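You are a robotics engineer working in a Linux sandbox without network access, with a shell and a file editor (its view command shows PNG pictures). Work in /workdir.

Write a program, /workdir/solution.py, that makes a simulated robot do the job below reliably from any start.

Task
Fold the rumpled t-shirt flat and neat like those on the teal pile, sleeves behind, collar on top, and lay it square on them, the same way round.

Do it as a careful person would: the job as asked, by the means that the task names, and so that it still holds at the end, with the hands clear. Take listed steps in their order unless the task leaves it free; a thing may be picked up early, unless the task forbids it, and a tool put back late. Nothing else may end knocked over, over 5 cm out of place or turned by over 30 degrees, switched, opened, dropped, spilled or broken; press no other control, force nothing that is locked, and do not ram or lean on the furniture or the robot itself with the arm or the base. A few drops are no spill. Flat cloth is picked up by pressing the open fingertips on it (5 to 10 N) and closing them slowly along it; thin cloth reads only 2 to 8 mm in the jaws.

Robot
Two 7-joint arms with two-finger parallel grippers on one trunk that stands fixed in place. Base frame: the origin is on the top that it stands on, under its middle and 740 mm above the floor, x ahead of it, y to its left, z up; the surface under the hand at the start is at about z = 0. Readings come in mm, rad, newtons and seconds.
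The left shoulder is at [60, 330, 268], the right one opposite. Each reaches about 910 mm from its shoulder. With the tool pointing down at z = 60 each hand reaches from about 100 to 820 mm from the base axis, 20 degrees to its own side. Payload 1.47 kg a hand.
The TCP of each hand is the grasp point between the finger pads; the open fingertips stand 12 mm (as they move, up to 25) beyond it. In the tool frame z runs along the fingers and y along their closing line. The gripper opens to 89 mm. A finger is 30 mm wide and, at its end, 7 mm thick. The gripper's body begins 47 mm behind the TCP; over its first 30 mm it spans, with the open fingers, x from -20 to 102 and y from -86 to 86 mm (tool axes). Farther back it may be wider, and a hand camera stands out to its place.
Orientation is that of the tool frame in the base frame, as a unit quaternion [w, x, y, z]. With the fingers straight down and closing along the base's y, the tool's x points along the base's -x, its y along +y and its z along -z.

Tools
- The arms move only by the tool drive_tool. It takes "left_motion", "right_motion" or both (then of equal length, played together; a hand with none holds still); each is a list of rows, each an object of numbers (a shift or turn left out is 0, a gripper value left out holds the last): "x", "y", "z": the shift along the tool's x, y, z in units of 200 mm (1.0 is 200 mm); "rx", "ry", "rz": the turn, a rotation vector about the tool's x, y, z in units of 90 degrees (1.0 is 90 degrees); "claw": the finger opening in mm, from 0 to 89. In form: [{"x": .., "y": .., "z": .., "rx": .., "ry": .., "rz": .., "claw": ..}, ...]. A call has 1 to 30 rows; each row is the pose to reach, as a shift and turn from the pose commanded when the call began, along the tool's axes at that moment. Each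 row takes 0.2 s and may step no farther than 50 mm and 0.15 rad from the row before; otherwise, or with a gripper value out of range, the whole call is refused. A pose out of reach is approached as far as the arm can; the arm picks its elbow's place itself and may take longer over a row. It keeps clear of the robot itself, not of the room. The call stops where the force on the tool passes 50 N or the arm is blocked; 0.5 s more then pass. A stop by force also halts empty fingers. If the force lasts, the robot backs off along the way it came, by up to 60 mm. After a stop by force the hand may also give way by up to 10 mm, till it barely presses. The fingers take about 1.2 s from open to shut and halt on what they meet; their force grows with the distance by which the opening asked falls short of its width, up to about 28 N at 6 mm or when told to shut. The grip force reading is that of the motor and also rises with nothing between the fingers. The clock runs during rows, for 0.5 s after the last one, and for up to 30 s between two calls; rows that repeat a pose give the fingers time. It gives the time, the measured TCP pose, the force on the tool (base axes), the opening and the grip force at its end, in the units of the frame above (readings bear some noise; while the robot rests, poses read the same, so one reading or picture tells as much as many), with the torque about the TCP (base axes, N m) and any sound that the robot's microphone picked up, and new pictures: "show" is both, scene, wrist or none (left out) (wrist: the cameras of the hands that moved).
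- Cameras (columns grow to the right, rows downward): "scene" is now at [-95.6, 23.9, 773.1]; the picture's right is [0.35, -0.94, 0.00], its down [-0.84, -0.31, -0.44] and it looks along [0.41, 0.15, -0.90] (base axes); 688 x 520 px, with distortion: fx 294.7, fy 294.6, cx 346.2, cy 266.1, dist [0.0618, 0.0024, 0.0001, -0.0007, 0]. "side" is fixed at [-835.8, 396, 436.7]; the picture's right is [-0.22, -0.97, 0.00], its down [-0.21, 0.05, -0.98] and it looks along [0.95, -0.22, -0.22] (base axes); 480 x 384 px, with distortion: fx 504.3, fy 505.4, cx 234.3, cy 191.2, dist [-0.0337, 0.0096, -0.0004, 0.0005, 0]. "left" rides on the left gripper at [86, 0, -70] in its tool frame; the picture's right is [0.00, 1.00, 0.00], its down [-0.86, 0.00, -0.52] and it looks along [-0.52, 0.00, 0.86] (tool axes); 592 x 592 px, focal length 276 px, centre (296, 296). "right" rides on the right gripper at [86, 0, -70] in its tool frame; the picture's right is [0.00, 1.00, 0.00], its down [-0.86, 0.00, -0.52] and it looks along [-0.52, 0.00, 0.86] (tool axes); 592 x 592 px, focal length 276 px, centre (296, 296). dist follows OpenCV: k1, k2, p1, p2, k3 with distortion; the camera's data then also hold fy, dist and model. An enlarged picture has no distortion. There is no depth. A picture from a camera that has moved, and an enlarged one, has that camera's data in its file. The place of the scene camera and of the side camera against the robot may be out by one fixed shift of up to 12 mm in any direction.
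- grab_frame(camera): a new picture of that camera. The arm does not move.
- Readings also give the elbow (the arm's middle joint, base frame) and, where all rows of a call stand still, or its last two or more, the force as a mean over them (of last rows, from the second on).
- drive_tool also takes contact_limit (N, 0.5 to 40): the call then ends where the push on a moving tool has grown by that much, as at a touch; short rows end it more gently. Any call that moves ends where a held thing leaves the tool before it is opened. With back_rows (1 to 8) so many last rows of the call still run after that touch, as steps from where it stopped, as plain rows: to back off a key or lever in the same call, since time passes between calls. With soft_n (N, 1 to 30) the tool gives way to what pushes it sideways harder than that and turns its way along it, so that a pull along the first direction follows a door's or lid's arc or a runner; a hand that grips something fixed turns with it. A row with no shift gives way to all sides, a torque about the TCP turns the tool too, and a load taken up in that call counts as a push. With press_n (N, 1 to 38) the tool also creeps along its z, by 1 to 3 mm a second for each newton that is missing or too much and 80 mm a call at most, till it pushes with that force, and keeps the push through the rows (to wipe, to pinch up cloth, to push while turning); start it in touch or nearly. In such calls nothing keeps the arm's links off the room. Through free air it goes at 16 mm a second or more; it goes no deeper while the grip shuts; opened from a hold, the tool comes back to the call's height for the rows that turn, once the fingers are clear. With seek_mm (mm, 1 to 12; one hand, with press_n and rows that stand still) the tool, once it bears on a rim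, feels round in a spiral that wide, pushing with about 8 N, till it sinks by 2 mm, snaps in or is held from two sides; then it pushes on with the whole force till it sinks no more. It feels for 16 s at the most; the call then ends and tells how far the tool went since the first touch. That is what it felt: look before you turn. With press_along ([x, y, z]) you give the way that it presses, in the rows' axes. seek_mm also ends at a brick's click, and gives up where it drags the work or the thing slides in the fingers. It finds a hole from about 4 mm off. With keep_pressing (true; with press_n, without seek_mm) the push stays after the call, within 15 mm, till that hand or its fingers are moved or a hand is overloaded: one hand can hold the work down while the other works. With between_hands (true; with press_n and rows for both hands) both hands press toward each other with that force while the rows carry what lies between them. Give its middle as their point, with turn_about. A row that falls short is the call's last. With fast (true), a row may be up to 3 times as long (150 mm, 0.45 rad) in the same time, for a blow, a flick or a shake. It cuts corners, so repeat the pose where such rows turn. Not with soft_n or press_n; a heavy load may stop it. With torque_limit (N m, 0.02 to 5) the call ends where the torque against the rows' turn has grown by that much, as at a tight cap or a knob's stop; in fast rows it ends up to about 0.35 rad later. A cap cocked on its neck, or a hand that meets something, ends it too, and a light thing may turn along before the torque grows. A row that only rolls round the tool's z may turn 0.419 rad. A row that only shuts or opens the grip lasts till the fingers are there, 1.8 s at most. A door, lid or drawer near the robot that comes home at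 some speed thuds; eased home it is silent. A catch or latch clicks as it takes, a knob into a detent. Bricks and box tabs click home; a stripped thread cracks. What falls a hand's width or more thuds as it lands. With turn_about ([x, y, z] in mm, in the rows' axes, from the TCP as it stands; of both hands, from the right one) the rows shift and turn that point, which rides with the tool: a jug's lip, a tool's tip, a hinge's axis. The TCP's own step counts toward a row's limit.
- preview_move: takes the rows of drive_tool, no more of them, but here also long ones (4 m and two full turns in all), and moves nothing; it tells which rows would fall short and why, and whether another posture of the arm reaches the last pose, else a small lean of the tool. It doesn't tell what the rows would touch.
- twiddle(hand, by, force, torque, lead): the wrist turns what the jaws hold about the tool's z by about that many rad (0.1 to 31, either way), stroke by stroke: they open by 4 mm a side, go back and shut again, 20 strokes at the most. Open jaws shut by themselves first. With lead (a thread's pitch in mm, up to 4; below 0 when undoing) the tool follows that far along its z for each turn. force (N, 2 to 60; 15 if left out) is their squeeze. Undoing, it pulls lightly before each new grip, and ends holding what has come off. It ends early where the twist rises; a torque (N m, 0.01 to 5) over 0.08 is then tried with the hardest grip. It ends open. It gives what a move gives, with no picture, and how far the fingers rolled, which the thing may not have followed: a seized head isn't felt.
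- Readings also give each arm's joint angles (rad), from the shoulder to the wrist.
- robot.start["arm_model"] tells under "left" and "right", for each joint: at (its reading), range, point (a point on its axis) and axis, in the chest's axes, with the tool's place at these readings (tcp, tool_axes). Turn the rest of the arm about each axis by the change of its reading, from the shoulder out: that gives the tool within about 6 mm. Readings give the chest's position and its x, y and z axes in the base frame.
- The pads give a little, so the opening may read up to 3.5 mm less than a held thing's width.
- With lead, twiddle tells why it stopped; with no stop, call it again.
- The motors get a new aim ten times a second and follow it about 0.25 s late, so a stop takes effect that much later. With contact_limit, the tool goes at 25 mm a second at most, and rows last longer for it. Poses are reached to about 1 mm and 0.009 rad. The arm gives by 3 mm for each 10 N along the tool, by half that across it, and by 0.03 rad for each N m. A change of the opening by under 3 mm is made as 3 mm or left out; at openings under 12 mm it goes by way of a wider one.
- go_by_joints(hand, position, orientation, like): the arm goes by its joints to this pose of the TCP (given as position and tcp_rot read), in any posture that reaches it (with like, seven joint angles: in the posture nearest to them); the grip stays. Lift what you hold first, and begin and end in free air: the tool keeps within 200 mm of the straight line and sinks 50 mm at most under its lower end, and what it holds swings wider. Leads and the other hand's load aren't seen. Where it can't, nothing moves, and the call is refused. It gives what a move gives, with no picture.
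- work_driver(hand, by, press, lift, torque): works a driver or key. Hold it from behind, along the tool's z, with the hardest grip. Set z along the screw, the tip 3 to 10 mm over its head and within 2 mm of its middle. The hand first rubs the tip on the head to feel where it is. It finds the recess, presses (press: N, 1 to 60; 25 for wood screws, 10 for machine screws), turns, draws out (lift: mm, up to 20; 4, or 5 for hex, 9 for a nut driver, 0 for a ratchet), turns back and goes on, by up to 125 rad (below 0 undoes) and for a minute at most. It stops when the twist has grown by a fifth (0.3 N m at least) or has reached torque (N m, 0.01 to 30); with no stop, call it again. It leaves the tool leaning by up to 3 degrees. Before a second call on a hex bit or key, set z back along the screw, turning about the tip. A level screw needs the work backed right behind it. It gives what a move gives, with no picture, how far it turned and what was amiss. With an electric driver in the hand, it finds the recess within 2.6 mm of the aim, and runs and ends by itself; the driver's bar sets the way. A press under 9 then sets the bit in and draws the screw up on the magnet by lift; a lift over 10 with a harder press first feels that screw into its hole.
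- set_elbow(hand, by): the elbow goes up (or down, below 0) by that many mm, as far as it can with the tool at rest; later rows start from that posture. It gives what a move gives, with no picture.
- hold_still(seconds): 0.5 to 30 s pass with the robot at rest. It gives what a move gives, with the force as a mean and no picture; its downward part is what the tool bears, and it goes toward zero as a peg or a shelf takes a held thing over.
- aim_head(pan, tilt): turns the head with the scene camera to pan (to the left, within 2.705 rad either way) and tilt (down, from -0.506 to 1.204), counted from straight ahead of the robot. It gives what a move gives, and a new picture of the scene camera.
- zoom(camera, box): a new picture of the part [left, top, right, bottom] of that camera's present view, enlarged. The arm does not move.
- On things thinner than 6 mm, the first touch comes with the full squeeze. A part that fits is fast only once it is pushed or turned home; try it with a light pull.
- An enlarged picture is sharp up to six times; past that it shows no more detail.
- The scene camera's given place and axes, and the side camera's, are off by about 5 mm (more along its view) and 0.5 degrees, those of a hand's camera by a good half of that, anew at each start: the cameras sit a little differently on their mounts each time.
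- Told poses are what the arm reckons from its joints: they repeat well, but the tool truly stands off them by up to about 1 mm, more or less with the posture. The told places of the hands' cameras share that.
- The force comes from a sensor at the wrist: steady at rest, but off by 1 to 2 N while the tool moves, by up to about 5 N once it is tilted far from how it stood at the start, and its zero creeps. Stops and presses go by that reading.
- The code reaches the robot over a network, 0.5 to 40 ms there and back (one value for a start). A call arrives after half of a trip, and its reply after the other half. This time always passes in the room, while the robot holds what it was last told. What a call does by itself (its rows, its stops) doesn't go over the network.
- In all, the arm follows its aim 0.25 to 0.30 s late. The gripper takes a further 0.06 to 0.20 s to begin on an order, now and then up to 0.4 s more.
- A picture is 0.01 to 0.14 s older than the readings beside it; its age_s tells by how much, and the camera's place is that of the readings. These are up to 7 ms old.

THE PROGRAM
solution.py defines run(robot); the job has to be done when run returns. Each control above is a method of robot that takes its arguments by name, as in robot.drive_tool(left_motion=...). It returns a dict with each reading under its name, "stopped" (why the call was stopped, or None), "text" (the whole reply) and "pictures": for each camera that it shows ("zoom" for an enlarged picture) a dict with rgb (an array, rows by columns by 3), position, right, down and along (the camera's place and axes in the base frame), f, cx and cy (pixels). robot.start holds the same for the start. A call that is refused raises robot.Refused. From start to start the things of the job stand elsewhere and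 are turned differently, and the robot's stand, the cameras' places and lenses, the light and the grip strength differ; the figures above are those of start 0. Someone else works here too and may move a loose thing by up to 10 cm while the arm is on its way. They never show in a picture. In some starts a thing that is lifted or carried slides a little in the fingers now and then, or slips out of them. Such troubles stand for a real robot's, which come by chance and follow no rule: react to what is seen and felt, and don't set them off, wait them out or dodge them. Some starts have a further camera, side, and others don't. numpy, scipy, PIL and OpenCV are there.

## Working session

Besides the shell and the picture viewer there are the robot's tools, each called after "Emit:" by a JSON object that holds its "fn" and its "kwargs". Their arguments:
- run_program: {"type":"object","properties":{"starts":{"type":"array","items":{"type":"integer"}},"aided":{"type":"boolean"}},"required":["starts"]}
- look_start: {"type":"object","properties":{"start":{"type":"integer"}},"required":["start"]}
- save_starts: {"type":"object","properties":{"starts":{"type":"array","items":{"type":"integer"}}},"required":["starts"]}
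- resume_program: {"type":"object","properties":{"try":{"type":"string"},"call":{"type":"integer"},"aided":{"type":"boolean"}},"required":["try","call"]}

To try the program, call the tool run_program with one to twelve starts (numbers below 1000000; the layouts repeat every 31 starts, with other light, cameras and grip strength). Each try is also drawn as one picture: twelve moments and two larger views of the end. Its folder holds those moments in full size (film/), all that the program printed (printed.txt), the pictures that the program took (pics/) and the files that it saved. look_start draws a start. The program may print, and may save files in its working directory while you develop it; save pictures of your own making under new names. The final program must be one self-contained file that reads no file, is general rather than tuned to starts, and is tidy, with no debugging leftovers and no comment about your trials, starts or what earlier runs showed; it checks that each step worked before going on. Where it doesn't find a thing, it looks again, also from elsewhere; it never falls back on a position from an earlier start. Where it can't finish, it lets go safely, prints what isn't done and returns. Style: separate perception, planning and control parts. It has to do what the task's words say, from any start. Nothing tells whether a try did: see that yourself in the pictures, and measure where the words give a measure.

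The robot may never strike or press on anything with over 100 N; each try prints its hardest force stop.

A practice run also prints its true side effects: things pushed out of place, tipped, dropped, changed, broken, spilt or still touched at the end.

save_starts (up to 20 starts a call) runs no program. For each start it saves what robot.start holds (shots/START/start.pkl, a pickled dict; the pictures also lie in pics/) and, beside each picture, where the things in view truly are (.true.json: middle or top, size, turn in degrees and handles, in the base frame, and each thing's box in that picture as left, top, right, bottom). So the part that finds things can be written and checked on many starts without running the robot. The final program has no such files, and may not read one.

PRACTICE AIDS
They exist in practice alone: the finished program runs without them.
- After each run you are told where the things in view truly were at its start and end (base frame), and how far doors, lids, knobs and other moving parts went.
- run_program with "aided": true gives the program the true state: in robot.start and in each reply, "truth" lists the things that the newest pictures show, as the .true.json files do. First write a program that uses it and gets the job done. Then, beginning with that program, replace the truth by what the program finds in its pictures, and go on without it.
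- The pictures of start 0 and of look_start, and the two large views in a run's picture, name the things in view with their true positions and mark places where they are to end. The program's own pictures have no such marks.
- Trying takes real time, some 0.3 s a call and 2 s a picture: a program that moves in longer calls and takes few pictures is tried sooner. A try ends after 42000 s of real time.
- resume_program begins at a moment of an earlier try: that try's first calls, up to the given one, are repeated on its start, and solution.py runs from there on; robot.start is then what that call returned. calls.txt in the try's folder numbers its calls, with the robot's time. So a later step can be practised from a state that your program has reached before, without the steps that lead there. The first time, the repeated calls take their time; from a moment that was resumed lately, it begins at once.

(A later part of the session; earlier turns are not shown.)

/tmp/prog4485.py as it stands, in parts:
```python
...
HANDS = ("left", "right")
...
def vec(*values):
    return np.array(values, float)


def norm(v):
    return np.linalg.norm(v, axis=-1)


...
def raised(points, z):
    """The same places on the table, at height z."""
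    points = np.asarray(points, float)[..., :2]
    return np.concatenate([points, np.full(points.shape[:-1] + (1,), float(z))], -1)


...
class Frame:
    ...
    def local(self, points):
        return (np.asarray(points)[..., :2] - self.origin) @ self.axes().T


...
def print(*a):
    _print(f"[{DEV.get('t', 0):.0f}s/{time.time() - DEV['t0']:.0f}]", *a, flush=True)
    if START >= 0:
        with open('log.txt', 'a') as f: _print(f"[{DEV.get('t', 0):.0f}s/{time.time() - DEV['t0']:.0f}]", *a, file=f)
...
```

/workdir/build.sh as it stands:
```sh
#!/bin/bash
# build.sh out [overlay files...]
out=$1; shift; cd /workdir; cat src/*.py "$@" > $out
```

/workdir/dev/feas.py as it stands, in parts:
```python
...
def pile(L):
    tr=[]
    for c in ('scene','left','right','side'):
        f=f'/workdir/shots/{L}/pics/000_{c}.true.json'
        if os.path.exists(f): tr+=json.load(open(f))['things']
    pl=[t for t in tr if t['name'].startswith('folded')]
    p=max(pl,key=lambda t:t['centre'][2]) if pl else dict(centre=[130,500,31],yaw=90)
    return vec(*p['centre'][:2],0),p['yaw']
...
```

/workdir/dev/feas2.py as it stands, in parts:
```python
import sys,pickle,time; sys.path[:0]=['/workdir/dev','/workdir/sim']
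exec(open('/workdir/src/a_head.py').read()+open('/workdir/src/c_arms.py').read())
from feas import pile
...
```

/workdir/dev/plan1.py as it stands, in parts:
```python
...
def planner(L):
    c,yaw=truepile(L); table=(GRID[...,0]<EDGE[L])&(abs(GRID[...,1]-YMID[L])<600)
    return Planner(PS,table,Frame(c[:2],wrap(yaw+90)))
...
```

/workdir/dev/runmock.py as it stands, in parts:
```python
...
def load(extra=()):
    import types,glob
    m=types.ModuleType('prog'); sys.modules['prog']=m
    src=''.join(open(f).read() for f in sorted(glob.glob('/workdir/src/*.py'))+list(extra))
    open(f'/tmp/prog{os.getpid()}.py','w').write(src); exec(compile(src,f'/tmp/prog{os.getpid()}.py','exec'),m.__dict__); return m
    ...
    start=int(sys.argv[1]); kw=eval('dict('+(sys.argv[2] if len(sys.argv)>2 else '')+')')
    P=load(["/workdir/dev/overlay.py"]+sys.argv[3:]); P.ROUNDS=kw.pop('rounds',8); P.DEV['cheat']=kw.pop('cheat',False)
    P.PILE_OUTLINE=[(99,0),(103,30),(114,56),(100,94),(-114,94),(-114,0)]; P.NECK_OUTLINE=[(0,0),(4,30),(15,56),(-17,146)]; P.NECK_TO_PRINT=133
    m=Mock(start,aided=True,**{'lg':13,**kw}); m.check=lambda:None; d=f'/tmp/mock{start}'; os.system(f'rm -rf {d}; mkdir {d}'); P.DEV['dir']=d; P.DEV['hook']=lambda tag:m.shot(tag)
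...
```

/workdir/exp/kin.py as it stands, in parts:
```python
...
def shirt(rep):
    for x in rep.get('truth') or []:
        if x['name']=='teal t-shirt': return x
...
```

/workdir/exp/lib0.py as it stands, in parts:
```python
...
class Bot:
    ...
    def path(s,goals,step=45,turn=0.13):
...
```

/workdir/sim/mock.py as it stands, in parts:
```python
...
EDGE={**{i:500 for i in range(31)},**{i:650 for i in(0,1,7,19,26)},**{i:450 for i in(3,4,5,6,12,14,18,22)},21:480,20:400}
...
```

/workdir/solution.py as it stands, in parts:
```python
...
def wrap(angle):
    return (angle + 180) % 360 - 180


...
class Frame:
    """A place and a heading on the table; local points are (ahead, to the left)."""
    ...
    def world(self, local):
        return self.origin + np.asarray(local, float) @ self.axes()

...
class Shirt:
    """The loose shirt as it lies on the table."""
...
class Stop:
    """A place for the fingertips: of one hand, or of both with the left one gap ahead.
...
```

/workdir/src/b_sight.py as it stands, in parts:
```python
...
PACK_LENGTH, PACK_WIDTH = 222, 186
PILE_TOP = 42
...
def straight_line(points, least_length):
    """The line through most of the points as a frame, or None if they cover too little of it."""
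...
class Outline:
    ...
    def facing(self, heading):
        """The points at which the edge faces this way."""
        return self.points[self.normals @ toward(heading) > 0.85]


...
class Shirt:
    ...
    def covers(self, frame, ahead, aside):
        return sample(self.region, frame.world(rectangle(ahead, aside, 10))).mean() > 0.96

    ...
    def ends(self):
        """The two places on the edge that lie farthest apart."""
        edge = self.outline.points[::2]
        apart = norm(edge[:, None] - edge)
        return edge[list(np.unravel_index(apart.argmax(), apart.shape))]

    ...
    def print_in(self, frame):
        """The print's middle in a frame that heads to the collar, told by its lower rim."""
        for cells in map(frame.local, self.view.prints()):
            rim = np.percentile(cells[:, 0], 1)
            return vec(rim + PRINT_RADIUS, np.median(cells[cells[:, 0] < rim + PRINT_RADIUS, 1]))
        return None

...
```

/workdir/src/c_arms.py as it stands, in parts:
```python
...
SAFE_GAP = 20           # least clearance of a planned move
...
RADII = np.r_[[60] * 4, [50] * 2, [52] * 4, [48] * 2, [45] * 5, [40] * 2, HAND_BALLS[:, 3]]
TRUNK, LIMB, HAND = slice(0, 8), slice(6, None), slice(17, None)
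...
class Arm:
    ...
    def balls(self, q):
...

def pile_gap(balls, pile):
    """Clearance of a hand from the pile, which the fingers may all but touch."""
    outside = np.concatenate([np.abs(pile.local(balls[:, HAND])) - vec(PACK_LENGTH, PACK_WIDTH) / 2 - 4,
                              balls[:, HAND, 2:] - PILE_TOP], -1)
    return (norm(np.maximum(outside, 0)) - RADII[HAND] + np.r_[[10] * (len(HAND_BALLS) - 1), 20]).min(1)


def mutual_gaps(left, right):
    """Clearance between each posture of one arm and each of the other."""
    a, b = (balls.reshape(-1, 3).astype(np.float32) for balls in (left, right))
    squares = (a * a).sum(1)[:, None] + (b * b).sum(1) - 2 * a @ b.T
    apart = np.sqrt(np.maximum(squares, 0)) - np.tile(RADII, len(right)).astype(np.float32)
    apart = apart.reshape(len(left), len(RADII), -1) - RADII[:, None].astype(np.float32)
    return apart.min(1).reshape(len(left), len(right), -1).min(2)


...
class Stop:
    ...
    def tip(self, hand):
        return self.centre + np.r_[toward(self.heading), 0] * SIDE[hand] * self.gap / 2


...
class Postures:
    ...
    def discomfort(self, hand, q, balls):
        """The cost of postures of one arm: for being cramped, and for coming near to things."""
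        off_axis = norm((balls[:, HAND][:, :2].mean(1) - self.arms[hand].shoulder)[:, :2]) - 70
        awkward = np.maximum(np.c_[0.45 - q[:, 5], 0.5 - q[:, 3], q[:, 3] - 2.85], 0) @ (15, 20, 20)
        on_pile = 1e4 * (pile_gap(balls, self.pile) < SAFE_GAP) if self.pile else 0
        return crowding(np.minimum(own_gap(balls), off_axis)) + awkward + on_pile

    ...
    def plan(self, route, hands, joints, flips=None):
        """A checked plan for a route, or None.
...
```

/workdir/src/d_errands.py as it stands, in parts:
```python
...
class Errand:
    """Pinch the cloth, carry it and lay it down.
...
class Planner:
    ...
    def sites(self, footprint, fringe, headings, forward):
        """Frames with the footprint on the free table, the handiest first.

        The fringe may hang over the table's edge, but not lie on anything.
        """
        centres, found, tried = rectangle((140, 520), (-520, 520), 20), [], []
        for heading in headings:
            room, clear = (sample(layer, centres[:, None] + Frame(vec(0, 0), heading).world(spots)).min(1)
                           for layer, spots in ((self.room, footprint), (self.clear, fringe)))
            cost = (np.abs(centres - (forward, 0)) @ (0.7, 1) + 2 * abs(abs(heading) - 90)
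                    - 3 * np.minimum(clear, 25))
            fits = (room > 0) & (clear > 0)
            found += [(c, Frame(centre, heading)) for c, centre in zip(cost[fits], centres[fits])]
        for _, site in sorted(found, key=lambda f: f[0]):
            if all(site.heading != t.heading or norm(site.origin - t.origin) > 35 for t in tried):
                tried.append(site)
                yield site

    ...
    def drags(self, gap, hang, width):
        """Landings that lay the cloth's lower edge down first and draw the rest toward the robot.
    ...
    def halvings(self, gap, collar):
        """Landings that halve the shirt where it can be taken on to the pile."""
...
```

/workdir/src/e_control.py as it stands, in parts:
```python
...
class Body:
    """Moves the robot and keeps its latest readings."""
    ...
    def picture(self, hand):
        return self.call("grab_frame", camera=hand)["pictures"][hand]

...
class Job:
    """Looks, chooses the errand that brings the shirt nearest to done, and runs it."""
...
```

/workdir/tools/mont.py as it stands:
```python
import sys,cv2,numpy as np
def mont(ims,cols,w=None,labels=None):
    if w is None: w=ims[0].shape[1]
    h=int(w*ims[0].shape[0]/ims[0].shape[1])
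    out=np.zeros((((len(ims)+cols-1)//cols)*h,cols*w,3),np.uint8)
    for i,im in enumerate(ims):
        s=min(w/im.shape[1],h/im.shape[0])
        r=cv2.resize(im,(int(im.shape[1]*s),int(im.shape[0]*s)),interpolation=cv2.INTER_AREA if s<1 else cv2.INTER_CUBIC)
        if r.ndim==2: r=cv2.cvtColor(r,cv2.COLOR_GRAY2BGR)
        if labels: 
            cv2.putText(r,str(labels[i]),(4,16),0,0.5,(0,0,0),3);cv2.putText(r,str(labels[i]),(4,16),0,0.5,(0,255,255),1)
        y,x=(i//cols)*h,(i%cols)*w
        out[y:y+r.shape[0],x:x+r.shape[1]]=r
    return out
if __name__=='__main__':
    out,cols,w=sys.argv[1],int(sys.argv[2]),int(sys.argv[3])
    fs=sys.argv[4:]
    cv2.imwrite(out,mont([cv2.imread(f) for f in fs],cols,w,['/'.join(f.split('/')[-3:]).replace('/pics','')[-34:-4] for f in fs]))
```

```bash
cd /workdir; cat dev/plan1.py; cat > dev/cover.py <<'E'
import sys; sys.path.insert(0,'/workdir/dev'); from plan1 import *
for L in (range(int(sys.argv[1]),31,2) if len(sys.argv)==2 else map(int,sys.argv[2:])):
    P=planner(L); out=[]
    for c in(-1,1):
        t=time.time(); l=next(P.halvings(250,c),None) if P.sides else None
        out.append((l and ((l[0].centre[:2]/2+l[-3].centre[:2]/2).round().tolist(),int(l[-3].heading)),len(P.pack_sites),round(time.time()-t)))
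    t=time.time(); l=next(P.drags(275,412,390),None)
    print(L,EDGE[L],P.pile.origin.round(),round(P.pile.heading),[h[0]+str(s) for h,s in P.sides],out,'drag',l and (l[0].centre.round().tolist(),l[1].centre.round().tolist(),round(time.time()-t)),flush=True)
E
(python dev/cover.py 0 > /tmp/c0.txt 2>&1 & python dev/cover.py 1 > /tmp/c1.txt 2>&1; wait); sort -n /tmp/c0.txt /tmp/c1.txt
```

```text
import sys,pickle,time,os; os.environ['OMP_NUM_THREADS']='1'; sys.path[:0]=['/workdir/dev','/workdir/sim']
import glob; exec(''.join(open(f).read() for f in sorted(glob.glob('/workdir/src/*.py'))))
from feas import pile as truepile
from mock import EDGE,YMID
st=pickle.load(open('/workdir/shots/0/start.pkl','rb')); PS=Postures(st)
def planner(L):
    c,yaw=truepile(L); table=(GRID[...,0]<EDGE[L])&(abs(GRID[...,1]-YMID[L])<600)
    return Planner(PS,table,Frame(c[:2],wrap(yaw+90)))
def why(route,hands=HANDS):
    r,m=fill_in(route,hands); out=[]
    O={(h,f):PS.options(h,r,f) for h in hands for f in(0,1)}
    print('marks',m)
    for k,v in O.items(): print(k,[len(o[0]) for o in v])
    for fl in(0,1):
        for fr in(0,1):
            a,b=O['left',fl],O['right',fr]
            print(fl,fr,[int(mutual_gaps(x[5],y[5]).max()) if len(x[0]) and len(y[0]) else None for x,y in zip(a,b)], PS.leans({'left':a,'right':b},None)[0] if all(len(o[0]) for o in a+b) else '')
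if __name__=='__main__':
  for L in map(int,sys.argv[1:]):
    P=planner(L); print(L,P.pile,P.sides)
    body, sleeves = rectangle((-170, 170), (-120, 120)), rectangle((-255, 255), (-70, 70))
    for site in itertools.islice(P.sites(np.r_[body, sleeves], (90, 75, 105, 60, 120)), 6):
        for sense in(1,-1):
            t=time.time(); l=zigzag(site, sense, 0, 250, HALVING, (-30, 0, 30)); a=PS.plan(l,HANDS,PS.rest); b=P.stack(Frame(site.origin, site.heading + 90 * sense))
            print(site.origin.round(),site.heading,sense,bool(a),bool(b),round(time.time()-t,1))
    P=planner(L); out=[]
    P=planner(L); out=[]
    return Planner(PS,table,Frame(c[:2],wrap(yaw+90)))
    return Planner(PS,table,Frame(c[:2],wrap(yaw+90)))
  File "/workdir/dev/cover.py", line 3, in <module>
  File "/workdir/dev/cover.py", line 3, in <module>
  File "/workdir/dev/plan1.py", line 8, in planner
  File "/workdir/dev/plan1.py", line 8, in planner
  File "<string>", line 544, in pile_gap
  File "<string>", line 544, in pile_gap
  File "<string>", line 646, in discomfort
  File "<string>", line 646, in discomfort
  File "<string>", line 662, in options
  File "<string>", line 662, in options
  File "<string>", line 731, in plan
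  File "<string>", line 731, in plan
  File "<string>", line 862, in __init__
  File "<string>", line 862, in __init__
  File "<string>", line 865, in can
  File "<string>", line 865, in can
Traceback (most recent call last):
Traceback (most recent call last):
ValueError: operands could not be broadcast together with shapes (388,14) (12,) 
ValueError: operands could not be broadcast together with shapes (388,14) (12,) 
```

```bash
cd /workdir; python - <<'E'
s=open('src/c_arms.py').read()
a=s.index('def pile_gap'); b=s.index('def mutual_gaps')
s=s[:a]+'''def touches(balls, pile):
    """Whether a hand would touch the pile."""
    hand = balls[:, HAND]
    outside = np.concatenate([np.abs(pile.local(hand)) - vec(PACK_LENGTH, PACK_WIDTH) / 2 - 4,
                              hand[..., 2:] - PILE_TOP], -1)
    return (norm(np.maximum(outside, 0)) < RADII[HAND] + 3).any(1)


'''+s[b:]
s=s.replace("1e4 * (pile_gap(balls, self.pile) < SAFE_GAP)","1e4 * touches(balls, self.pile)")
open('src/c_arms.py','w').write(s)
E
(timeout 570 python dev/cover.py 0 > /tmp/c0.txt 2>&1 & timeout 570 python dev/cover.py 1 > /tmp/c1.txt 2>&1; wait); sort -n /tmp/c0.txt /tmp/c1.txt
```

```text
0 650 [239. -53.] 6 ['l1', 'r1', 'r-1'] [(([336.0, 304.0], 90), 8, 3), (([366.0, 369.0], 15), 184, 102)] drag ([593.0, 285.0, 412.0], [216.0, 285.0, 30.0], 1)
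1 650 [ 290. -231.] 2 ['l1', 'r1'] [(([336.0, 108.0], 90), 1, 1), (([327.0, 83.0], 150), 25, 26)] drag ([593.0, 108.0, 412.0], [216.0, 108.0, 30.0], 1)
2 500 [318. 348.] -180 ['l1', 'r1'] [(([334.0, -14.0], 45), 25, 32), (([324.0, 10.0], 90), 26, 1)] drag ([511.0, 10.0, 412.0], [159.0, 10.0, 32.0], 0)
3 450 [270. 149.] -172 ['l1', 'r1', 'r-1'] [(([294.0, -133.0], 15), 22, 14), (([324.0, -206.0], 90), 23, 1)] drag ([461.0, -186.0, 412.0], [159.0, -186.0, 86.0], 1)
4 450 [285. 296.] 174 ['l1', 'r1'] [(([294.0, -133.0], 15), 58, 43), (([324.0, -49.0], 90), 59, 1)] drag ([461.0, -29.0, 412.0], [159.0, -29.0, 86.0], 1)
5 450 [205. 143.] 167 ['l1', 'r1'] [(None, 113, 33), (([324.0, -226.0], 90), 114, 1)] drag ([461.0, -206.0, 412.0], [159.0, -206.0, 86.0], 1)
6 450 [206. 101.] -159 ['l1', 'r1', 'r-1'] [(([294.0, -133.0], 15), 14, 15), (([324.0, -245.0], 90), 15, 1)] drag ([461.0, -245.0, 412.0], [159.0, -245.0, 86.0], 1)
7 650 [ 268. -238.] 19 ['l1', 'r1'] [(([298.0, 128.0], 90), 2, 1), (([346.0, 63.0], 150), 16, 12)] drag ([593.0, 128.0, 412.0], [216.0, 128.0, 30.0], 0)
8 500 [229.  81.] 155 ['l1', 'l-1', 'r1', 'r-1'] [(([332.0, -200.0], 165), 28, 25), (([324.0, -304.0], 90), 29, 1)] drag ([511.0, -285.0, 412.0], [159.0, -285.0, 32.0], 0)
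9 500 [202.  82.] 174 ['l1', 'r1', 'r-1'] [(None, 179, 69), (([324.0, -265.0], 90), 180, 2)] drag ([511.0, -245.0, 412.0], [159.0, -245.0, 32.0], 1)
10 500 [185. 136.] -177 ['l1', 'r1'] [(([333.0, -93.0], 30), 9, 7), (([324.0, -206.0], 90), 10, 1)] drag ([511.0, -186.0, 412.0], [159.0, -186.0, 32.0], 1)
11 500 [195. 499.] 174 [] [(None, 0, 0), (None, 0, 0)] drag ([511.0, 10.0, 412.0], [159.0, 10.0, 32.0], 1)
12 450 [249. 135.] 152 ['l1', 'l-1', 'r1', 'r-1'] [(([277.0, -221.0], 135), 13, 11), (([324.0, -245.0], 90), 14, 1)] drag ([461.0, -226.0, 412.0], [159.0, -226.0, 86.0], 1)
13 500 [264. 410.] -162 ['r1'] [(([334.0, -14.0], 45), 37, 21), (([324.0, 10.0], 90), 38, 1)] drag ([511.0, 10.0, 412.0], [159.0, 10.0, 32.0], 0)
14 450 [226.  59.] 159 ['l1', 'l-1', 'r1', 'r-1'] [(None, 85, 41), (([324.0, -304.0], 90), 86, 2)] drag ([461.0, -304.0, 412.0], [159.0, -304.0, 86.0], 1)
15 500 [229.  46.] -156 ['l1', 'l-1', 'r1', 'r-1'] [(([336.0, -304.0], 90), 1, 1), (([324.0, -304.0], 90), 2, 2)] drag ([511.0, -304.0, 412.0], [159.0, -304.0, 32.0], 0)
16 500 [259. 118.] -150 ['l1', 'r1', 'r-1'] [(([333.0, -133.0], 30), 1, 2), (([327.0, -122.0], 30), 2, 2)] drag ([511.0, -245.0, 412.0], [159.0, -245.0, 32.0], 1)
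17 500 [283. 148.] 158 ['l1', 'l-1', 'r1', 'r-1'] [(([333.0, -162.0], 150), 7, 4), (([324.0, -226.0], 90), 8, 1)] drag ([511.0, -206.0, 412.0], [159.0, -206.0, 32.0], 0)
18 450 [231. 139.] 164 ['l1', 'l-1', 'r1', 'r-1'] [(([297.0, -242.0], 120), 14, 14), (([324.0, -226.0], 90), 15, 1)] drag ([461.0, -206.0, 412.0], [159.0, -206.0, 86.0], 1)
19 650 [ 275. -250.] 6 ['l1', 'r1'] [(([336.0, 108.0], 90), 1, 1), (([365.0, 44.0], 150), 20, 16)] drag ([593.0, 88.0, 412.0], [216.0, 88.0, 30.0], 0)
20 400 [130. 500.] -180 [] [(None, 0, 0), (None, 0, 0)] drag ([411.0, 10.0, 412.0], [159.0, 10.0, 140.0], 1)
21 480 [225. 112.] -177 ['l1', 'r1', 'r-1'] [(([332.0, -153.0], 15), 10, 8), (([324.0, -226.0], 90), 11, 1)] drag ([486.0, -206.0, 412.0], [159.0, -206.0, 59.0], 1)
22 450 [285. 154.] 178 ['l1', 'r1', 'r-1'] [(([294.0, -133.0], 15), 25, 16), (([324.0, -186.0], 90), 26, 1)] drag ([461.0, -167.0, 412.0], [159.0, -167.0, 86.0], 1)
23 500 [226.  33.] 176 ['l1', 'r1', 'r-1'] [(None, 150, 63), (([324.0, -304.0], 90), 151, 2)] drag ([511.0, -304.0, 412.0], [159.0, -304.0, 32.0], 1)
24 500 [205. 105.] 170 ['l1', 'r1', 'r-1'] [(([333.0, -172.0], 30), 7, 5), (([324.0, -245.0], 90), 8, 1)] drag ([511.0, -245.0, 412.0], [159.0, -245.0, 32.0], 0)
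25 500 [272. 210.] -150 ['l1', 'r1'] [(([333.0, -74.0], 30), 7, 7), (([324.0, -149.0], 105), 8, 1)] drag ([511.0, -167.0, 412.0], [159.0, -167.0, 32.0], 1)
26 650 [ 242. -106.] 5 ['l1', 'r1'] [(([374.0, 245.0], 90), 8, 2), (([366.0, 181.0], 165), 76, 41)] drag ([593.0, 245.0, 412.0], [216.0, 245.0, 30.0], 1)
27 500 [248.  76.] 153 ['l1', 'l-1', 'r1', 'r-1'] [(([351.0, -212.0], 15), 15, 18), (([324.0, -304.0], 90), 16, 1)] drag ([511.0, -285.0, 412.0], [159.0, -285.0, 32.0], 1)
28 500 [328. 222.] 179 ['l1', 'r1'] [(([333.0, -113.0], 30), 24, 22), (([324.0, -108.0], 90), 25, 1)] drag ([511.0, -108.0, 412.0], [159.0, -108.0, 32.0], 1)
29 500 [240. 135.] -167 ['l1', 'r1'] [(([333.0, -133.0], 30), 8, 5), (([324.0, -206.0], 90), 9, 1)] drag ([511.0, -206.0, 412.0], [159.0, -206.0, 32.0], 1)
30 500 [265. 497.] -149 [] [(None, 0, 0), (None, 0, 0)] drag ([511.0, 10.0, 412.0], [159.0, 10.0, 32.0], 1)
```

```bash
cd /workdir; cat > dev/overlay.py <<'E'


# ---- development overlay
import os, pickle, time
DEV = dict(t0=time.time(), n=0, truth=None, hook=None, calls=0, legs=0)
try:
    START = int(os.path.basename(os.getcwd()).split('start')[1].split('_')[0])
except Exception:
    START = -1
_print = print
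def print(*a):
    head = f"[{DEV.get('t', 0):.0f}s/{time.time() - DEV['t0']:.0f}/#{DEV['calls']}]"
    if START >= 0:
        with open('log.txt', 'a') as f: _print(head, *a, file=f)
    else: _print(head, *a, flush=True)
def keep(tag, pic, **more):
    DEV['n'] += 1
    if START >= 0 or DEV.get('dir'):
        name = f"{DEV.get('dir', '.')}/{DEV['n']:03d}_{tag.replace(' ', '')}"
        cv2.imwrite(name + '.png', pic['rgb'][..., ::-1])
        pickle.dump(dict(pic={k: v for k, v in pic.items() if k != 'rgb'}, truth=DEV['truth'], **more), open(name + '.pkl', 'wb'))
_call = Body.call
def call(self, tool, **k):
    DEV['calls'] += 1
    r = _call(self, tool, **k); DEV['t'] = r.get('t', DEV.get('t', 0))
    if r.get('truth'): DEV['truth'] = r['truth']
    if r.get('stopped'): print('   stopped:', r['stopped'])
    for line in r.get('text', '').split('\n'):
        if tool != 'set_elbow' and any(w in line for w in ('reach', 'sound', 'slid', 'thud')): print('   !', line[:200])
    return r
Body.call = call
def state(b, tag):
    print('  ', tag, *[f"{h[0]}: {b.tip(h).round()} o={b.now[h + '_opening']} F={b.now[h + '_contact_force']}" for h in HANDS])
def true_shirt():
    return next((t for t in DEV['truth'] or [] if t['name'] == 'teal t-shirt'), None)
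def scene(job, tag, at):
    b = job.body
    if DEV['hook']: return DEV['hook'](tag)
    d = np.array(at, float) - (-100, 0, 780); pan, tilt = np.arctan2(d[1], d[0] + 60), min(1.2, np.arctan2(-d[2], norm(d[:2])))
    if abs(pan - b.now['head pan, tilt'][0]) + abs(tilt - b.now['head pan, tilt'][1]) > 0.35: b.call('aim_head', pan=float(pan), tilt=float(tilt))
    keep(tag + '_scene', b.call('zoom', camera='scene', box=[140, 105, 548, 415])['pictures']['zoom'])
_look = Job.look
def look(self, place):
    p = _look(self, place); pile = self.planner and self.planner.pile; e = self.done[-1] if self.done else None
    keep('look', p, pile=pile and (pile.origin, pile.heading), last=e.name if e else 'start', heading=e and e.landing[0].heading + 90 * e.collar); return p
Job.look = look
_mp = Job.measure_pile
def measure_pile(self, place):
    r = _mp(self, place)
    print('pile', r and (self.planner.pile.origin.round(1), round(self.planner.pile.heading, 1), self.planner.sides), [(t['centre'], t['yaw'] + 90) for t in DEV['truth'] or [] if t['name'].startswith('folded')])
    return r
Job.measure_pile = measure_pile
def brief(x):
    return (x.origin.round().tolist(), round(float(x.heading))) if isinstance(x, Frame) else (None if x is None else np.round(x).tolist())
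def logged(name):
    f = getattr(Shirt, name)
    def g(self, *a):
        r = f(self, *a); print('     ', name, brief(r)); return r
    setattr(Shirt, name, g)
for _n in ('shoulders', 'hem', 'body', 'fold_line', 'end_places', 'pack', 'print_in'): logged(_n)
_options = Job.options
def options(self, shirt):
    if shirt:
        e = shirt.ends(); t = true_shirt()
        print(f"shirt (picture {DEV['n']}) at {shirt.middle.round()} area {len(shirt.cells) * 4 / 100:.0f} seen {shirt.outline.seen.mean():.2f} len {norm(e[0] - e[1]):.0f}")
        if START >= 0:
            with open('states.txt', 'a') as f: f.write(f"{DEV['n']}\n")
        if t: print('      truth', {k: t[k] for k in ('own_corners', 'neck', 'top_z')})
    for e in _options(self, shirt):
        if e is None: print('   an option has no plan')
        yield e
Job.options = options
_co = Job.carry_out
def carry_out(self, e, shirt):
    print('ERRAND', e.name, e.collar, e.hands, 'pinch', e.pinch.centre.round(), round(e.pinch.heading), round(e.pinch.gap), 'landing', e.landing[0].centre.round(), e.landing[-3].centre.round(), round(e.landing[0].heading), e.plan.flips)
    DEV.update(job=self, errand=e, legs=0)
    _co(self, e, shirt)
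Job.carry_out = carry_out
_pinch = Body.pinch
def pinch(self, hands, opening):
    try: _pinch(self, hands, opening)
    finally:
        state(self, 'pinched'); DEV['legs'] = 1
        if DEV['hook']: DEV['hook']('pinched')
        elif DEV['errand'].name in ('halve', 'stack'):
            for h in hands: keep('pinched_' + h, self.picture(h))
Body.pinch = pinch
_ch = Body.check_hold
def check_hold(self, hands):
    if DEV['legs']:
        DEV['legs'] += 1; e = DEV['errand']; state(self, 'held')
        if DEV['hook'] or e.name in ('halve', 'stack') or DEV['legs'] == (3 if e.widest else 2):
            scene(DEV['job'], e.name, raised(e.landing[0].centre, 170))
            if e.name == 'stack' and not DEV['hook']: keep('held', self.picture(hands[0]))
    _ch(self, hands)
Body.check_hold = check_hold
_sf = stack_faults
def stack_faults(pictures, pile):
    r = _sf(pictures, pile); t = true_shirt(); print('STACKED', r, t)
    if t: print('   local corners', pile.local(np.array(t.get('corners', [[0, 0]]))).round().tolist(), 'neck', pile.local(np.array(t['neck'])).round())
    return r
E
sed -i "s/P.DEV\['cheat'\]=kw.pop('cheat',False)/kw.pop('cheat',0)/; s/; P.NECK_TO_PRINT=133//" dev/runmock.py
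(timeout 570 python dev/runmock.py 28 "rounds=7,lg=20" > /tmp/m28.txt 2>&1 & timeout 570 python dev/runmock.py 1 "rounds=7,lg=20" > /tmp/m1.txt 2>&1; wait); grep -v "held\|truth" /tmp/m28.txt | cut -c1-220; grep -v "held\|truth" /tmp/m1.txt | cut -c1-220
```

```text
[14s/6/#9] pile (array([327.1, 222.8]), np.float64(179.1), [('left', 1), ('right', 1)]) []
[26s/8/#16] shirt (picture 5) at [235.  -6.] area 486 seen 1.00 len 303
[26s/8/#16]       shoulders None
[26s/8/#16]       hem None
[26s/8/#16] ERRAND draw out 0 ('right',) pinch [363.  79.   0.] 49 0 landing [ 330. -417.  550.] [330.  78.  25.] 90 {'right': 0}
[36s/10/#23]    pinched l: [380. 400. 385.] o=88.8 F=[-0.1, 0.0, -0.2] r: [363.  79.   3.] o=6.5 F=[0.4, 0.2, 7.2]
[54s/14/#32] shirt (picture 6) at [ 320. -101.] area 676 seen 1.00 len 428
[54s/14/#32]       shoulders None
[54s/14/#32]       hem [[365.0, 93.0], [235.0, 7.0]]
[54s/14/#32]    an option has no plan
[54s/15/#32] ERRAND spread 0 ('left', 'right') pinch [ 352. -101.    0.] 84 393 landing [ 515. -167.  315.] [ 235. -167.   25.] 90 {'left': 0, 'right': 1}
[64s/17/#39]    pinched l: [372.  95.   3.] o=5.8 F=[0.4, -0.2, 7.1] r: [ 332. -297.    3.] o=3.9 F=[-0.3, 0.2, 6.6]
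[69s/18/#41]    stopped: stopped: contact limit
[82s/21/#51] shirt (picture 7) at [ 313. -166.] area 699 seen 1.00 len 465
[82s/22/#51]       shoulders None
[82s/22/#51]       hem None
[82s/22/#51] ERRAND draw out 0 ('right',) pinch [ 233. -383.    0.] -77 0 landing [ 330. -417.  550.] [330.  78.  25.] -90 {'right': 0}
[92s/23/#57]    pinched l: [380. 400. 385.] o=89.0 F=[0.2, -0.6, 0.5] r: [ 233. -383.    9.] o=3.5 F=[0.2, 0.2, 7.3]
[108s/27/#66] shirt (picture 8) at [ 310. -124.] area 750 seen 1.00 len 485
[108s/27/#66]       shoulders None
[108s/27/#66]       hem None
[108s/28/#66] ERRAND spread 0 ('left', 'right') pinch [ 333. -124.    0.] 81 450 landing [ 515. -167.  315.] [ 235. -167.   25.] 90 {'left': 1, 'right': 1}
[118s/30/#74]    pinched l: [366.  99.   3.] o=3.6 F=[0.1, -0.5, 6.6] r: [ 299. -347.    6.] o=3.2 F=[0.3, -0.0, 7.2]
[123s/31/#76]    stopped: stopped: contact limit
[143s/35/#91] shirt (picture 10) at [ 356. -164.] area 1002 seen 0.88 len 514
[143s/35/#91]       shoulders [[499.0, -150.0], [355.0, -357.0]]
[143s/35/#91]       hem None
[143s/36/#91] ERRAND lay 1 ('left', 'right') pinch [ 427. -254.    0.] 55 251 landing [ 511. -108.  387.] [ 159. -108.   25.] 90 {'left': 1, 'right': 1}
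[152s/37/#98]    pinched l: [ 499. -151.    3.] o=3.8 F=[-0.2, -0.2, 7.0] r: [ 355. -357.    3.] o=3.8 F=[-0.2, -0.3, 7.2]
[157s/39/#100]    stopped: stopped: contact limit
[171s/42/#111] shirt (picture 11) at [ 283. -108.] area 1395 seen 1.00 len 512
[171s/42/#111]       body ([361.0, -107.0], 180)
[171s/42/#111]       print_in None
[171s/42/#111]       fold_line None
[171s/42/#111]       end_places [[471.0, -243.0], [471.0, 29.0]]
[171s/43/#111] ERRAND lay -1 ('left', 'right') pinch [ 471. -107.    0.] 90 272 landing [ 511. -108.  412.] [ 159. -108.   25.] 90 {'left': 1, 'right': 1}
[181s/44/#119]    pinched l: [471.  29.   3.] o=4.5 F=[-0.1, -0.9, 7.2] r: [ 471. -243.    3.] o=4.5 F=[-0.1, 0.0, 7.0]
[184s/45/#121]    stopped: stopped: contact limit
[199s/48/#133] shirt (picture 12) at [ 291. -124.] area 1387 seen 0.99 len 509
[199s/48/#133]       body ([210.0, -108.0], 0)
[199s/48/#133]       print_in [148.0, -0.0]
[199s/48/#133]       fold_line ([260.0, -108.0], 0)
[199s/64/#133] ERRAND halve -1 ('left', 'right') pinch [ 260. -108.    0.] 90 245 landing [ 386. -205.  265.] [280. -21.  12.] 30 {'left': 0, 'right': 0}
[211s/66/#140]    pinched l: [260.  14.   3.] o=3.9 F=[0.2, 0.2, 7.0] r: [ 260. -230.    6.] o=3.9 F=[-0.1, 0.3, 6.9]
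[215s/67/#142]    stopped: stopped: contact limit
[224s/70/#149] The shirt is not folded on the pile: the shirt would not come out neat
{'x': (-393, -240), 'y': (-86, 86), 'z': (-28, 19), 'neck': [-422.0, -71.0, 2.0]}
[21s/8/#11] pile (array([ 290.3, -232.5]), np.float64(2.7), [('left', 1), ('right', 1)]) []
[33s/9/#17] shirt (picture 5) at [174. -28.] area 499 seen 0.90 len 319
[33s/9/#17]       shoulders None
[33s/9/#17]       hem None
[33s/10/#17] ERRAND draw out 0 ('left',) pinch [  99. -168.    0.] -108 0 landing [ 520. -260.  550.] [520. 235.  25.] -90 {'left': 1}
[40s/12/#21]    pinched l: [  99. -168.    3.] o=6.9 F=[-0.0, -0.2, 7.3] r: [ 380. -400.  385.] o=88.8 F=[-0.1, 0.0, 0.4]
[57s/19/#31] shirt (picture 7) at [538. 135.] area 742 seen 0.86 len 386
[57s/20/#31]       shoulders [[554.0, 297.0], [667.0, 74.0]]
[57s/20/#31]       hem None
[57s/20/#31]    an option has no plan
[57s/21/#31] ERRAND spread 0 ('left', 'right') pinch [499. 134.   0.] 83 352 landing [534. 167. 315.] [254. 167.  25.] 90 {'left': 0, 'right': 0}
[66s/22/#38]    pinched l: [520. 309.   3.] o=9.5 F=[0.2, -0.2, 6.8] r: [477. -40.   3.] o=4.2 F=[-0.2, -0.3, 7.4]
[70s/24/#40]    stopped: stopped: contact limit
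[84s/27/#50] shirt (picture 8) at [331. 191.] area 881 seen 1.00 len 509
[84s/27/#50]       shoulders [[463.0, 276.0], [364.0, 43.0]]
[84s/27/#50]       hem None
[84s/28/#50] ERRAND lay 1 ('left', 'right') pinch [414. 159.   0.] 67 253 landing [587. 108. 387.] [235. 108.  25.] 90 {'left': 0, 'right': 0}
[93s/30/#56]    pinched l: [463. 276.   3.] o=4.3 F=[0.2, -0.2, 7.2] r: [364.  43.   3.] o=3.8 F=[-0.6, -0.1, 7.0]
[97s/31/#58]    stopped: stopped: contact limit
[112s/34/#69] shirt (picture 9) at [364. 118.] area 1392 seen 1.00 len 507
[112s/34/#69]       body ([444.0, 109.0], 180)
[112s/34/#69]       print_in [150.0, -1.0]
[112s/34/#69]       fold_line ([392.0, 110.0], 180)
[112s/59/#69] ERRAND halve 1 ('left', 'right') pinch [392. 110.   0.] 90 245 landing [274.  -9. 265.] [380. 175.  12.] 150 {'left': 1, 'right': 1}
[123s/61/#76]    pinched l: [392. 232.   3.] o=3.9 F=[0.1, -0.1, 6.5] r: [392. -13.   3.] o=3.9 F=[-0.2, -0.3, 7.1]
[128s/62/#79]    stopped: stopped: contact limit
[144s/65/#91] shirt (picture 10) at [330. 107.] area 885 seen 1.00 len 456
[144s/65/#91]       print_in [115.0, 4.0]
[144s/65/#91]       pack None
[144s/65/#91]       shoulders [[391.0, -52.0], [179.0, 81.0]]
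[144s/65/#91]       hem None
[144s/67/#91] ERRAND lay 1 ('left', 'right') pinch [285.  15.   0.] 148 250 landing [587. 108. 387.] [235. 108.  25.] 90 {'left': 1, 'right': 1}
[153s/69/#98]    pinched l: [179.  81.   6.] o=3.6 F=[-0.1, -0.0, 6.8] r: [391. -52.   3.] o=3.8 F=[-0.3, -0.0, 7.1]
[159s/72/#101]    stopped: stopped: contact limit
[175s/77/#111] shirt (picture 11) at [386. 114.] area 1356 seen 1.00 len 497
[175s/77/#111]       body ([466.0, 103.0], 180)
[175s/77/#111]       print_in [149.0, 0.0]
[175s/77/#111]       fold_line ([414.0, 104.0], 180)
[175s/77/#111] ERRAND halve 1 ('left', 'right') pinch [414. 104.   0.] 90 245 landing [274.  -9. 265.] [380. 175.  12.] 150 {'left': 1, 'right': 1}
[186s/80/#118]    pinched l: [415. 226.   3.] o=3.9 F=[0.2, 0.5, 7.3] r: [413. -19.   3.] o=3.9 F=[0.3, -0.0, 7.4]
[191s/83/#121]    stopped: stopped: contact limit
[207s/88/#133] shirt (picture 12) at [333. 105.] area 881 seen 1.00 len 453
[207s/88/#133]       print_in [115.0, 2.0]
[207s/88/#133]       pack None
[207s/88/#133]       shoulders [[393.0, -52.0], [177.0, 78.0]]
[207s/88/#133]       hem None
[207s/90/#133] ERRAND lay 1 ('left', 'right') pinch [285.  13.   0.] 149 252 landing [587. 108. 387.] [235. 108.  25.] 90 {'left': 1, 'right': 1}
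[216s/92/#140]    pinched l: [177.  77.   6.] o=3.8 F=[-0.2, 0.1, 7.1] r: [393. -52.   3.] o=3.8 F=[0.1, 0.3, 7.0]
[222s/95/#143]    stopped: stopped: contact limit
[230s/98/#148] The shirt is not folded on the pile: the shirt would not come out neat
{'x': (-461, -228), 'y': (15, 203), 'z': (2, 17), 'neck': [-338.0, -81.0, 2.0]}
```

```bash
cd /workdir; python tools/mont.py view/a.png 1 2000 view/m28.png view/m1.png; python -c "
import cv2; print(cv2.imread('view/m28.png').shape, cv2.imread('view/m1.png').shape)"
```

```text
(1236, 2000, 3) (1236, 2000, 3)
```

View /workdir/view/m1.png

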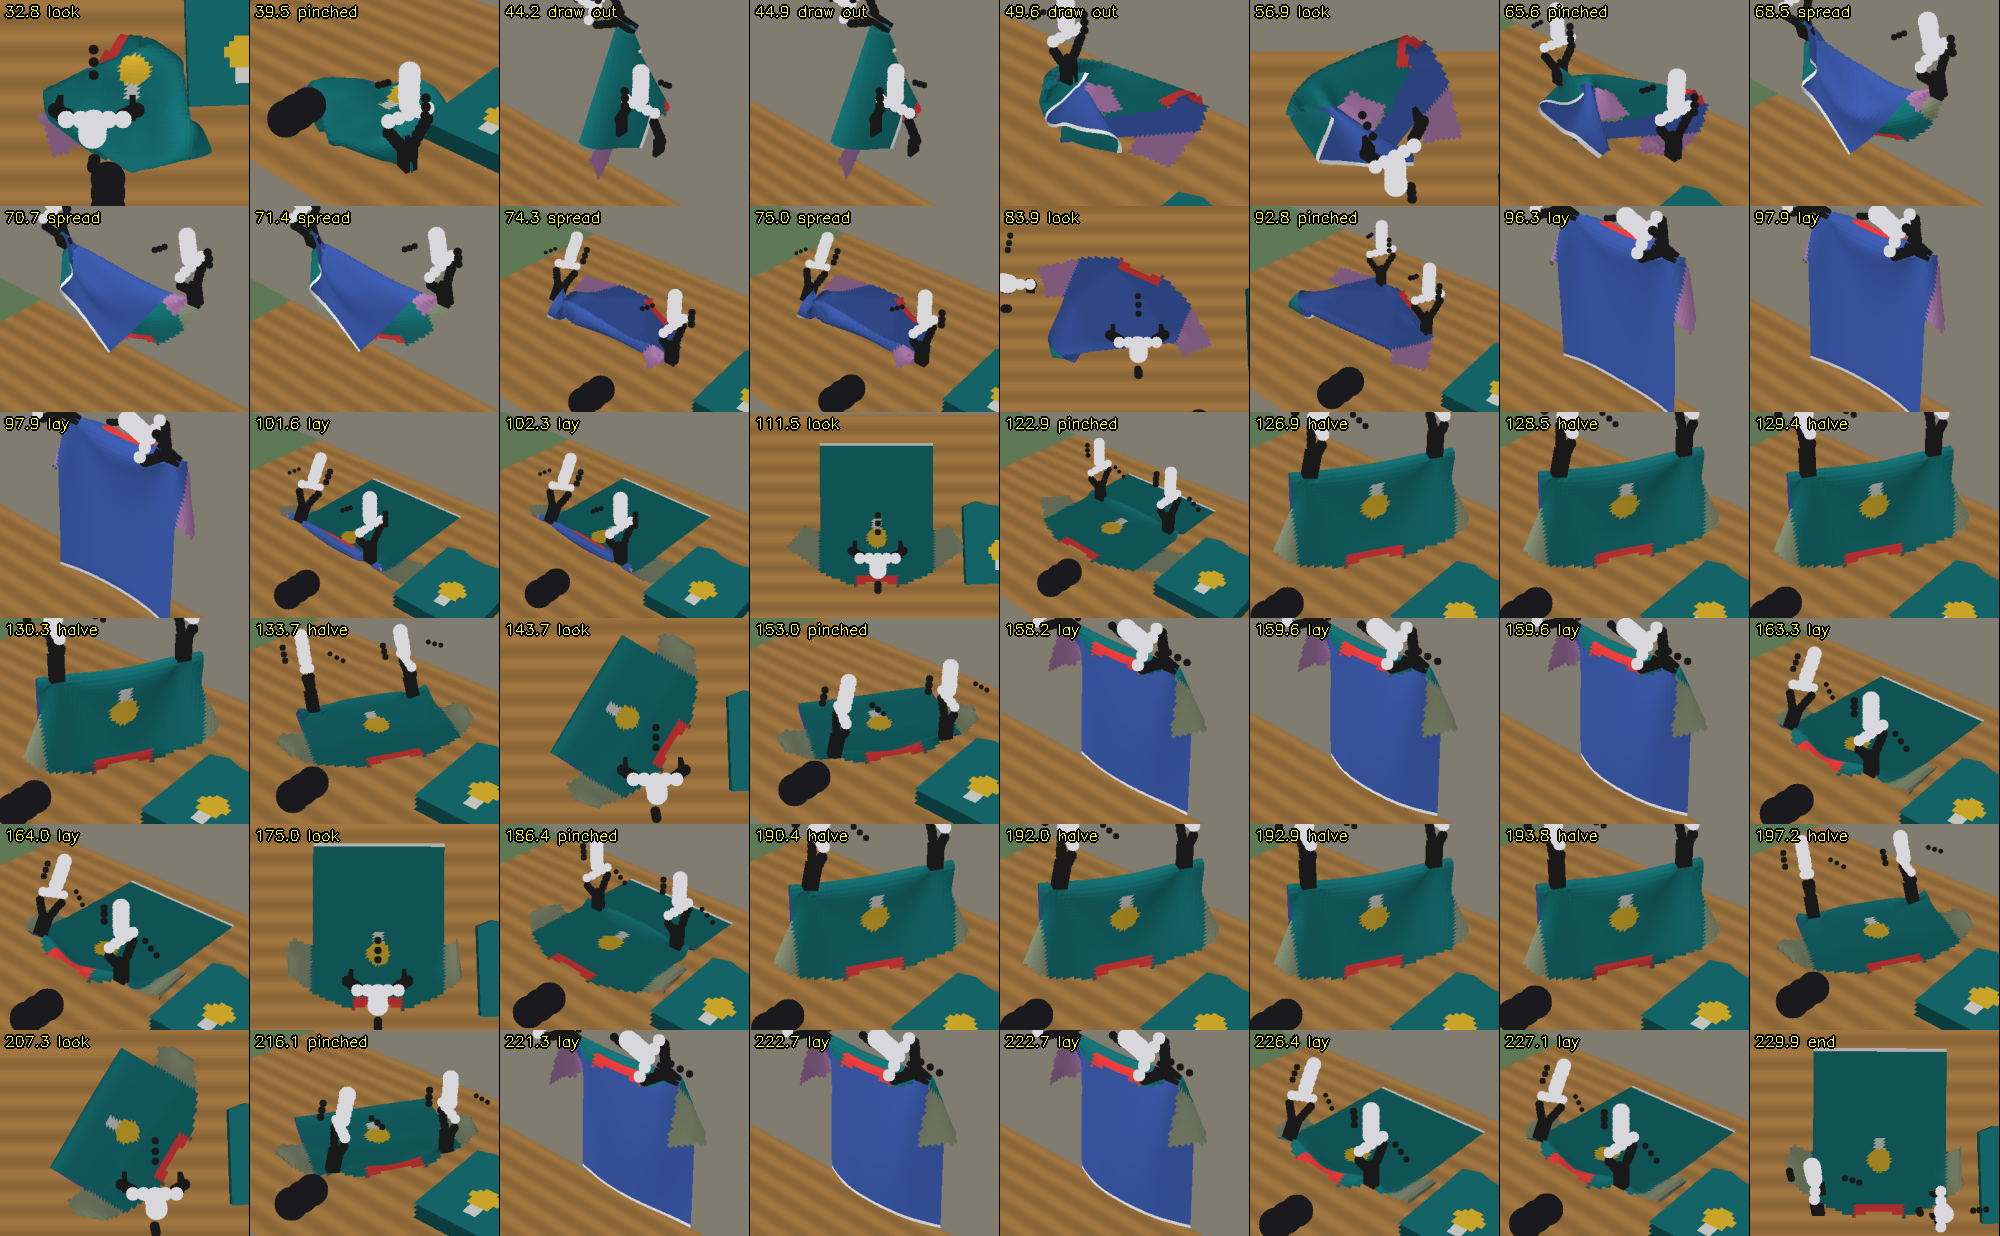

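```bash
cd /workdir; sed -i 's/np.abs(centres - (forward, 0)) @ (0.7, 1)/np.abs(centres - (forward, 0)) @ (1.3, 1)/' src/d_errands.py
sed -n 108,116p runs/010_start28/calls.txt | cut -c1-150
python - <<'E'
import pickle,json,numpy as np
st=pickle.load(open('/workdir/shots/28/start.pkl','rb'))
J=lambda x: json.dumps(x,default=lambda a:np.asarray(a).tolist())
open('/workdir/dev/model.py','w').write("\nMODEL = "+J(st['arm_model'])+"\n")
for s in (0,1,28):
    st=pickle.load(open(f'/workdir/shots/{s}/start.pkl','rb')); print(st['chest position'], st['arm_model']['left']['at'], st['arm_model']['left']['point'][0])
E
cat > dev/x11.py <<'E'


# ---- experiment 11
ROUNDS = 9
def pack(self, heading):
    fold = straight_line(self.outline.facing(heading + 180), 120)
    if fold is None: print('      no fold edge'); return None
    frame = Frame(fold.origin, heading + wrap(2 * (fold.heading - 90 - heading)) / 2)
    middle, cells = self.print_in(frame), frame.local(self.cells)
    if middle is None: return None
    length = cells[np.abs(cells[:, 1] - middle[1]) < 70, 0].max()
    pack = Frame(frame.world((length / 2, middle[1])), frame.heading); t = true_shirt()
    print(f'      PACK {brief(pack)} length {length:.0f} print {middle[0]:.0f} covers {self.covers(pack, (-90, 60), (-135, 135))}', t and ('neck', brief(pack.local(np.array(t['neck']))), 'own', brief(pack.local(np.array(t['own_corners'])))))
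    return pack if abs(length - PACK_LENGTH) < 40 else None
Shirt.pack = pack
_adv = Job.advance
def advance(self):
    r = _adv(self)
    if self.done[-1].name == 'stack': scene(self, 'final', raised(self.planner.pile.origin, 50)); return True
    return r
Job.advance = advance
_init = Job.__init__
def init(self, robot):
    resumed = robot.start.get('t', 0) > 5
    if 'arm_model' not in robot.start: robot.start['arm_model'] = MODEL
    _init(self, robot)
    if resumed:
        global ROUNDS
        ROUNDS = 3; print('resumed', sorted(robot.start))
        self.done = [Errand('lay', HANDS, None, 0, None, 0, -1, [Stop(vec(0, 0, 0), 90)])]; self.place = vec(300, -160)
Job.__init__ = init
E
./build.sh solution.py dev/overlay.py dev/model.py dev/x11.py; python -c "import ast;ast.parse(open('solution.py').read())"; rm -rf old/src_v3; cp -r src old/src_v3
timeout 500 python dev/runmock.py 3 "rounds=2,lg=20,state=ctl.flat((260,-190),180,True)" dev/model.py dev/x11.py 2>&1 | grep -v held | cut -c1-200 | tail -30
```

```text
108 184.5 s go_by_joints
109 186.1 s drive_tool
110 186.1 s grab_frame
111 187.6 s go_by_joints
112 187.6 s grab_frame
113 194.7 s go_by_joints
114 197.0 s go_by_joints
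115 199.9 s go_by_joints
116 199.9 s grab_frame
[0.1, -0.0, 268.0] [-0.82222, -0.74526, 0.44541, 2.2623, 0.29758, 1.57481, 2.65744] [60.0, 330.0, 0.0]
[-0.1, -0.1, 268.0] [1.04528, -0.35151, -0.3728, 2.14798, -0.1295, 1.32366, -2.41658] [60.0, 330.0, 0.0]
[0.1, -0.1, 268.2] [0.85259, -0.28205, -0.19111, 2.11674, -0.05358, 1.30184, -2.45865] [60.0, 330.0, 0.0]
Traceback (most recent call last):
  File "/workdir/dev/runmock.py", line 10, in <module>
    P=load(["/workdir/dev/overlay.py"]+sys.argv[3:]); P.ROUNDS=kw.pop('rounds',8); kw.pop('cheat',0)
  File "/workdir/dev/runmock.py", line 7, in load
    open(f'/tmp/prog{os.getpid()}.py','w').write(src); exec(compile(src,f'/tmp/prog{os.getpid()}.py','exec'),m.__dict__); return m
                                                       ~~~~^^^^^^^^^^^^^^^^^^^^^^^^^^^^^^^^^^^^^^^^^^^^^^^^^^^^^^^^^^^^^
  File "/tmp/prog6066.py", line 1431, in <module>
    MODEL = {"left": {"at": [0.85259, -0.28205, -0.19111, 2.11674, -0.05358, 1.30184, -2.45865], "range": [[-3.05433, 3.05433], [-2.02458, 2.05949], [-3.05433, 3.05433], [-0.05236, 3.15905], [-3.05433
                                                                                                                                                                                                        
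NameError: name 'false' is not defined. Did you mean: 'False'?
```

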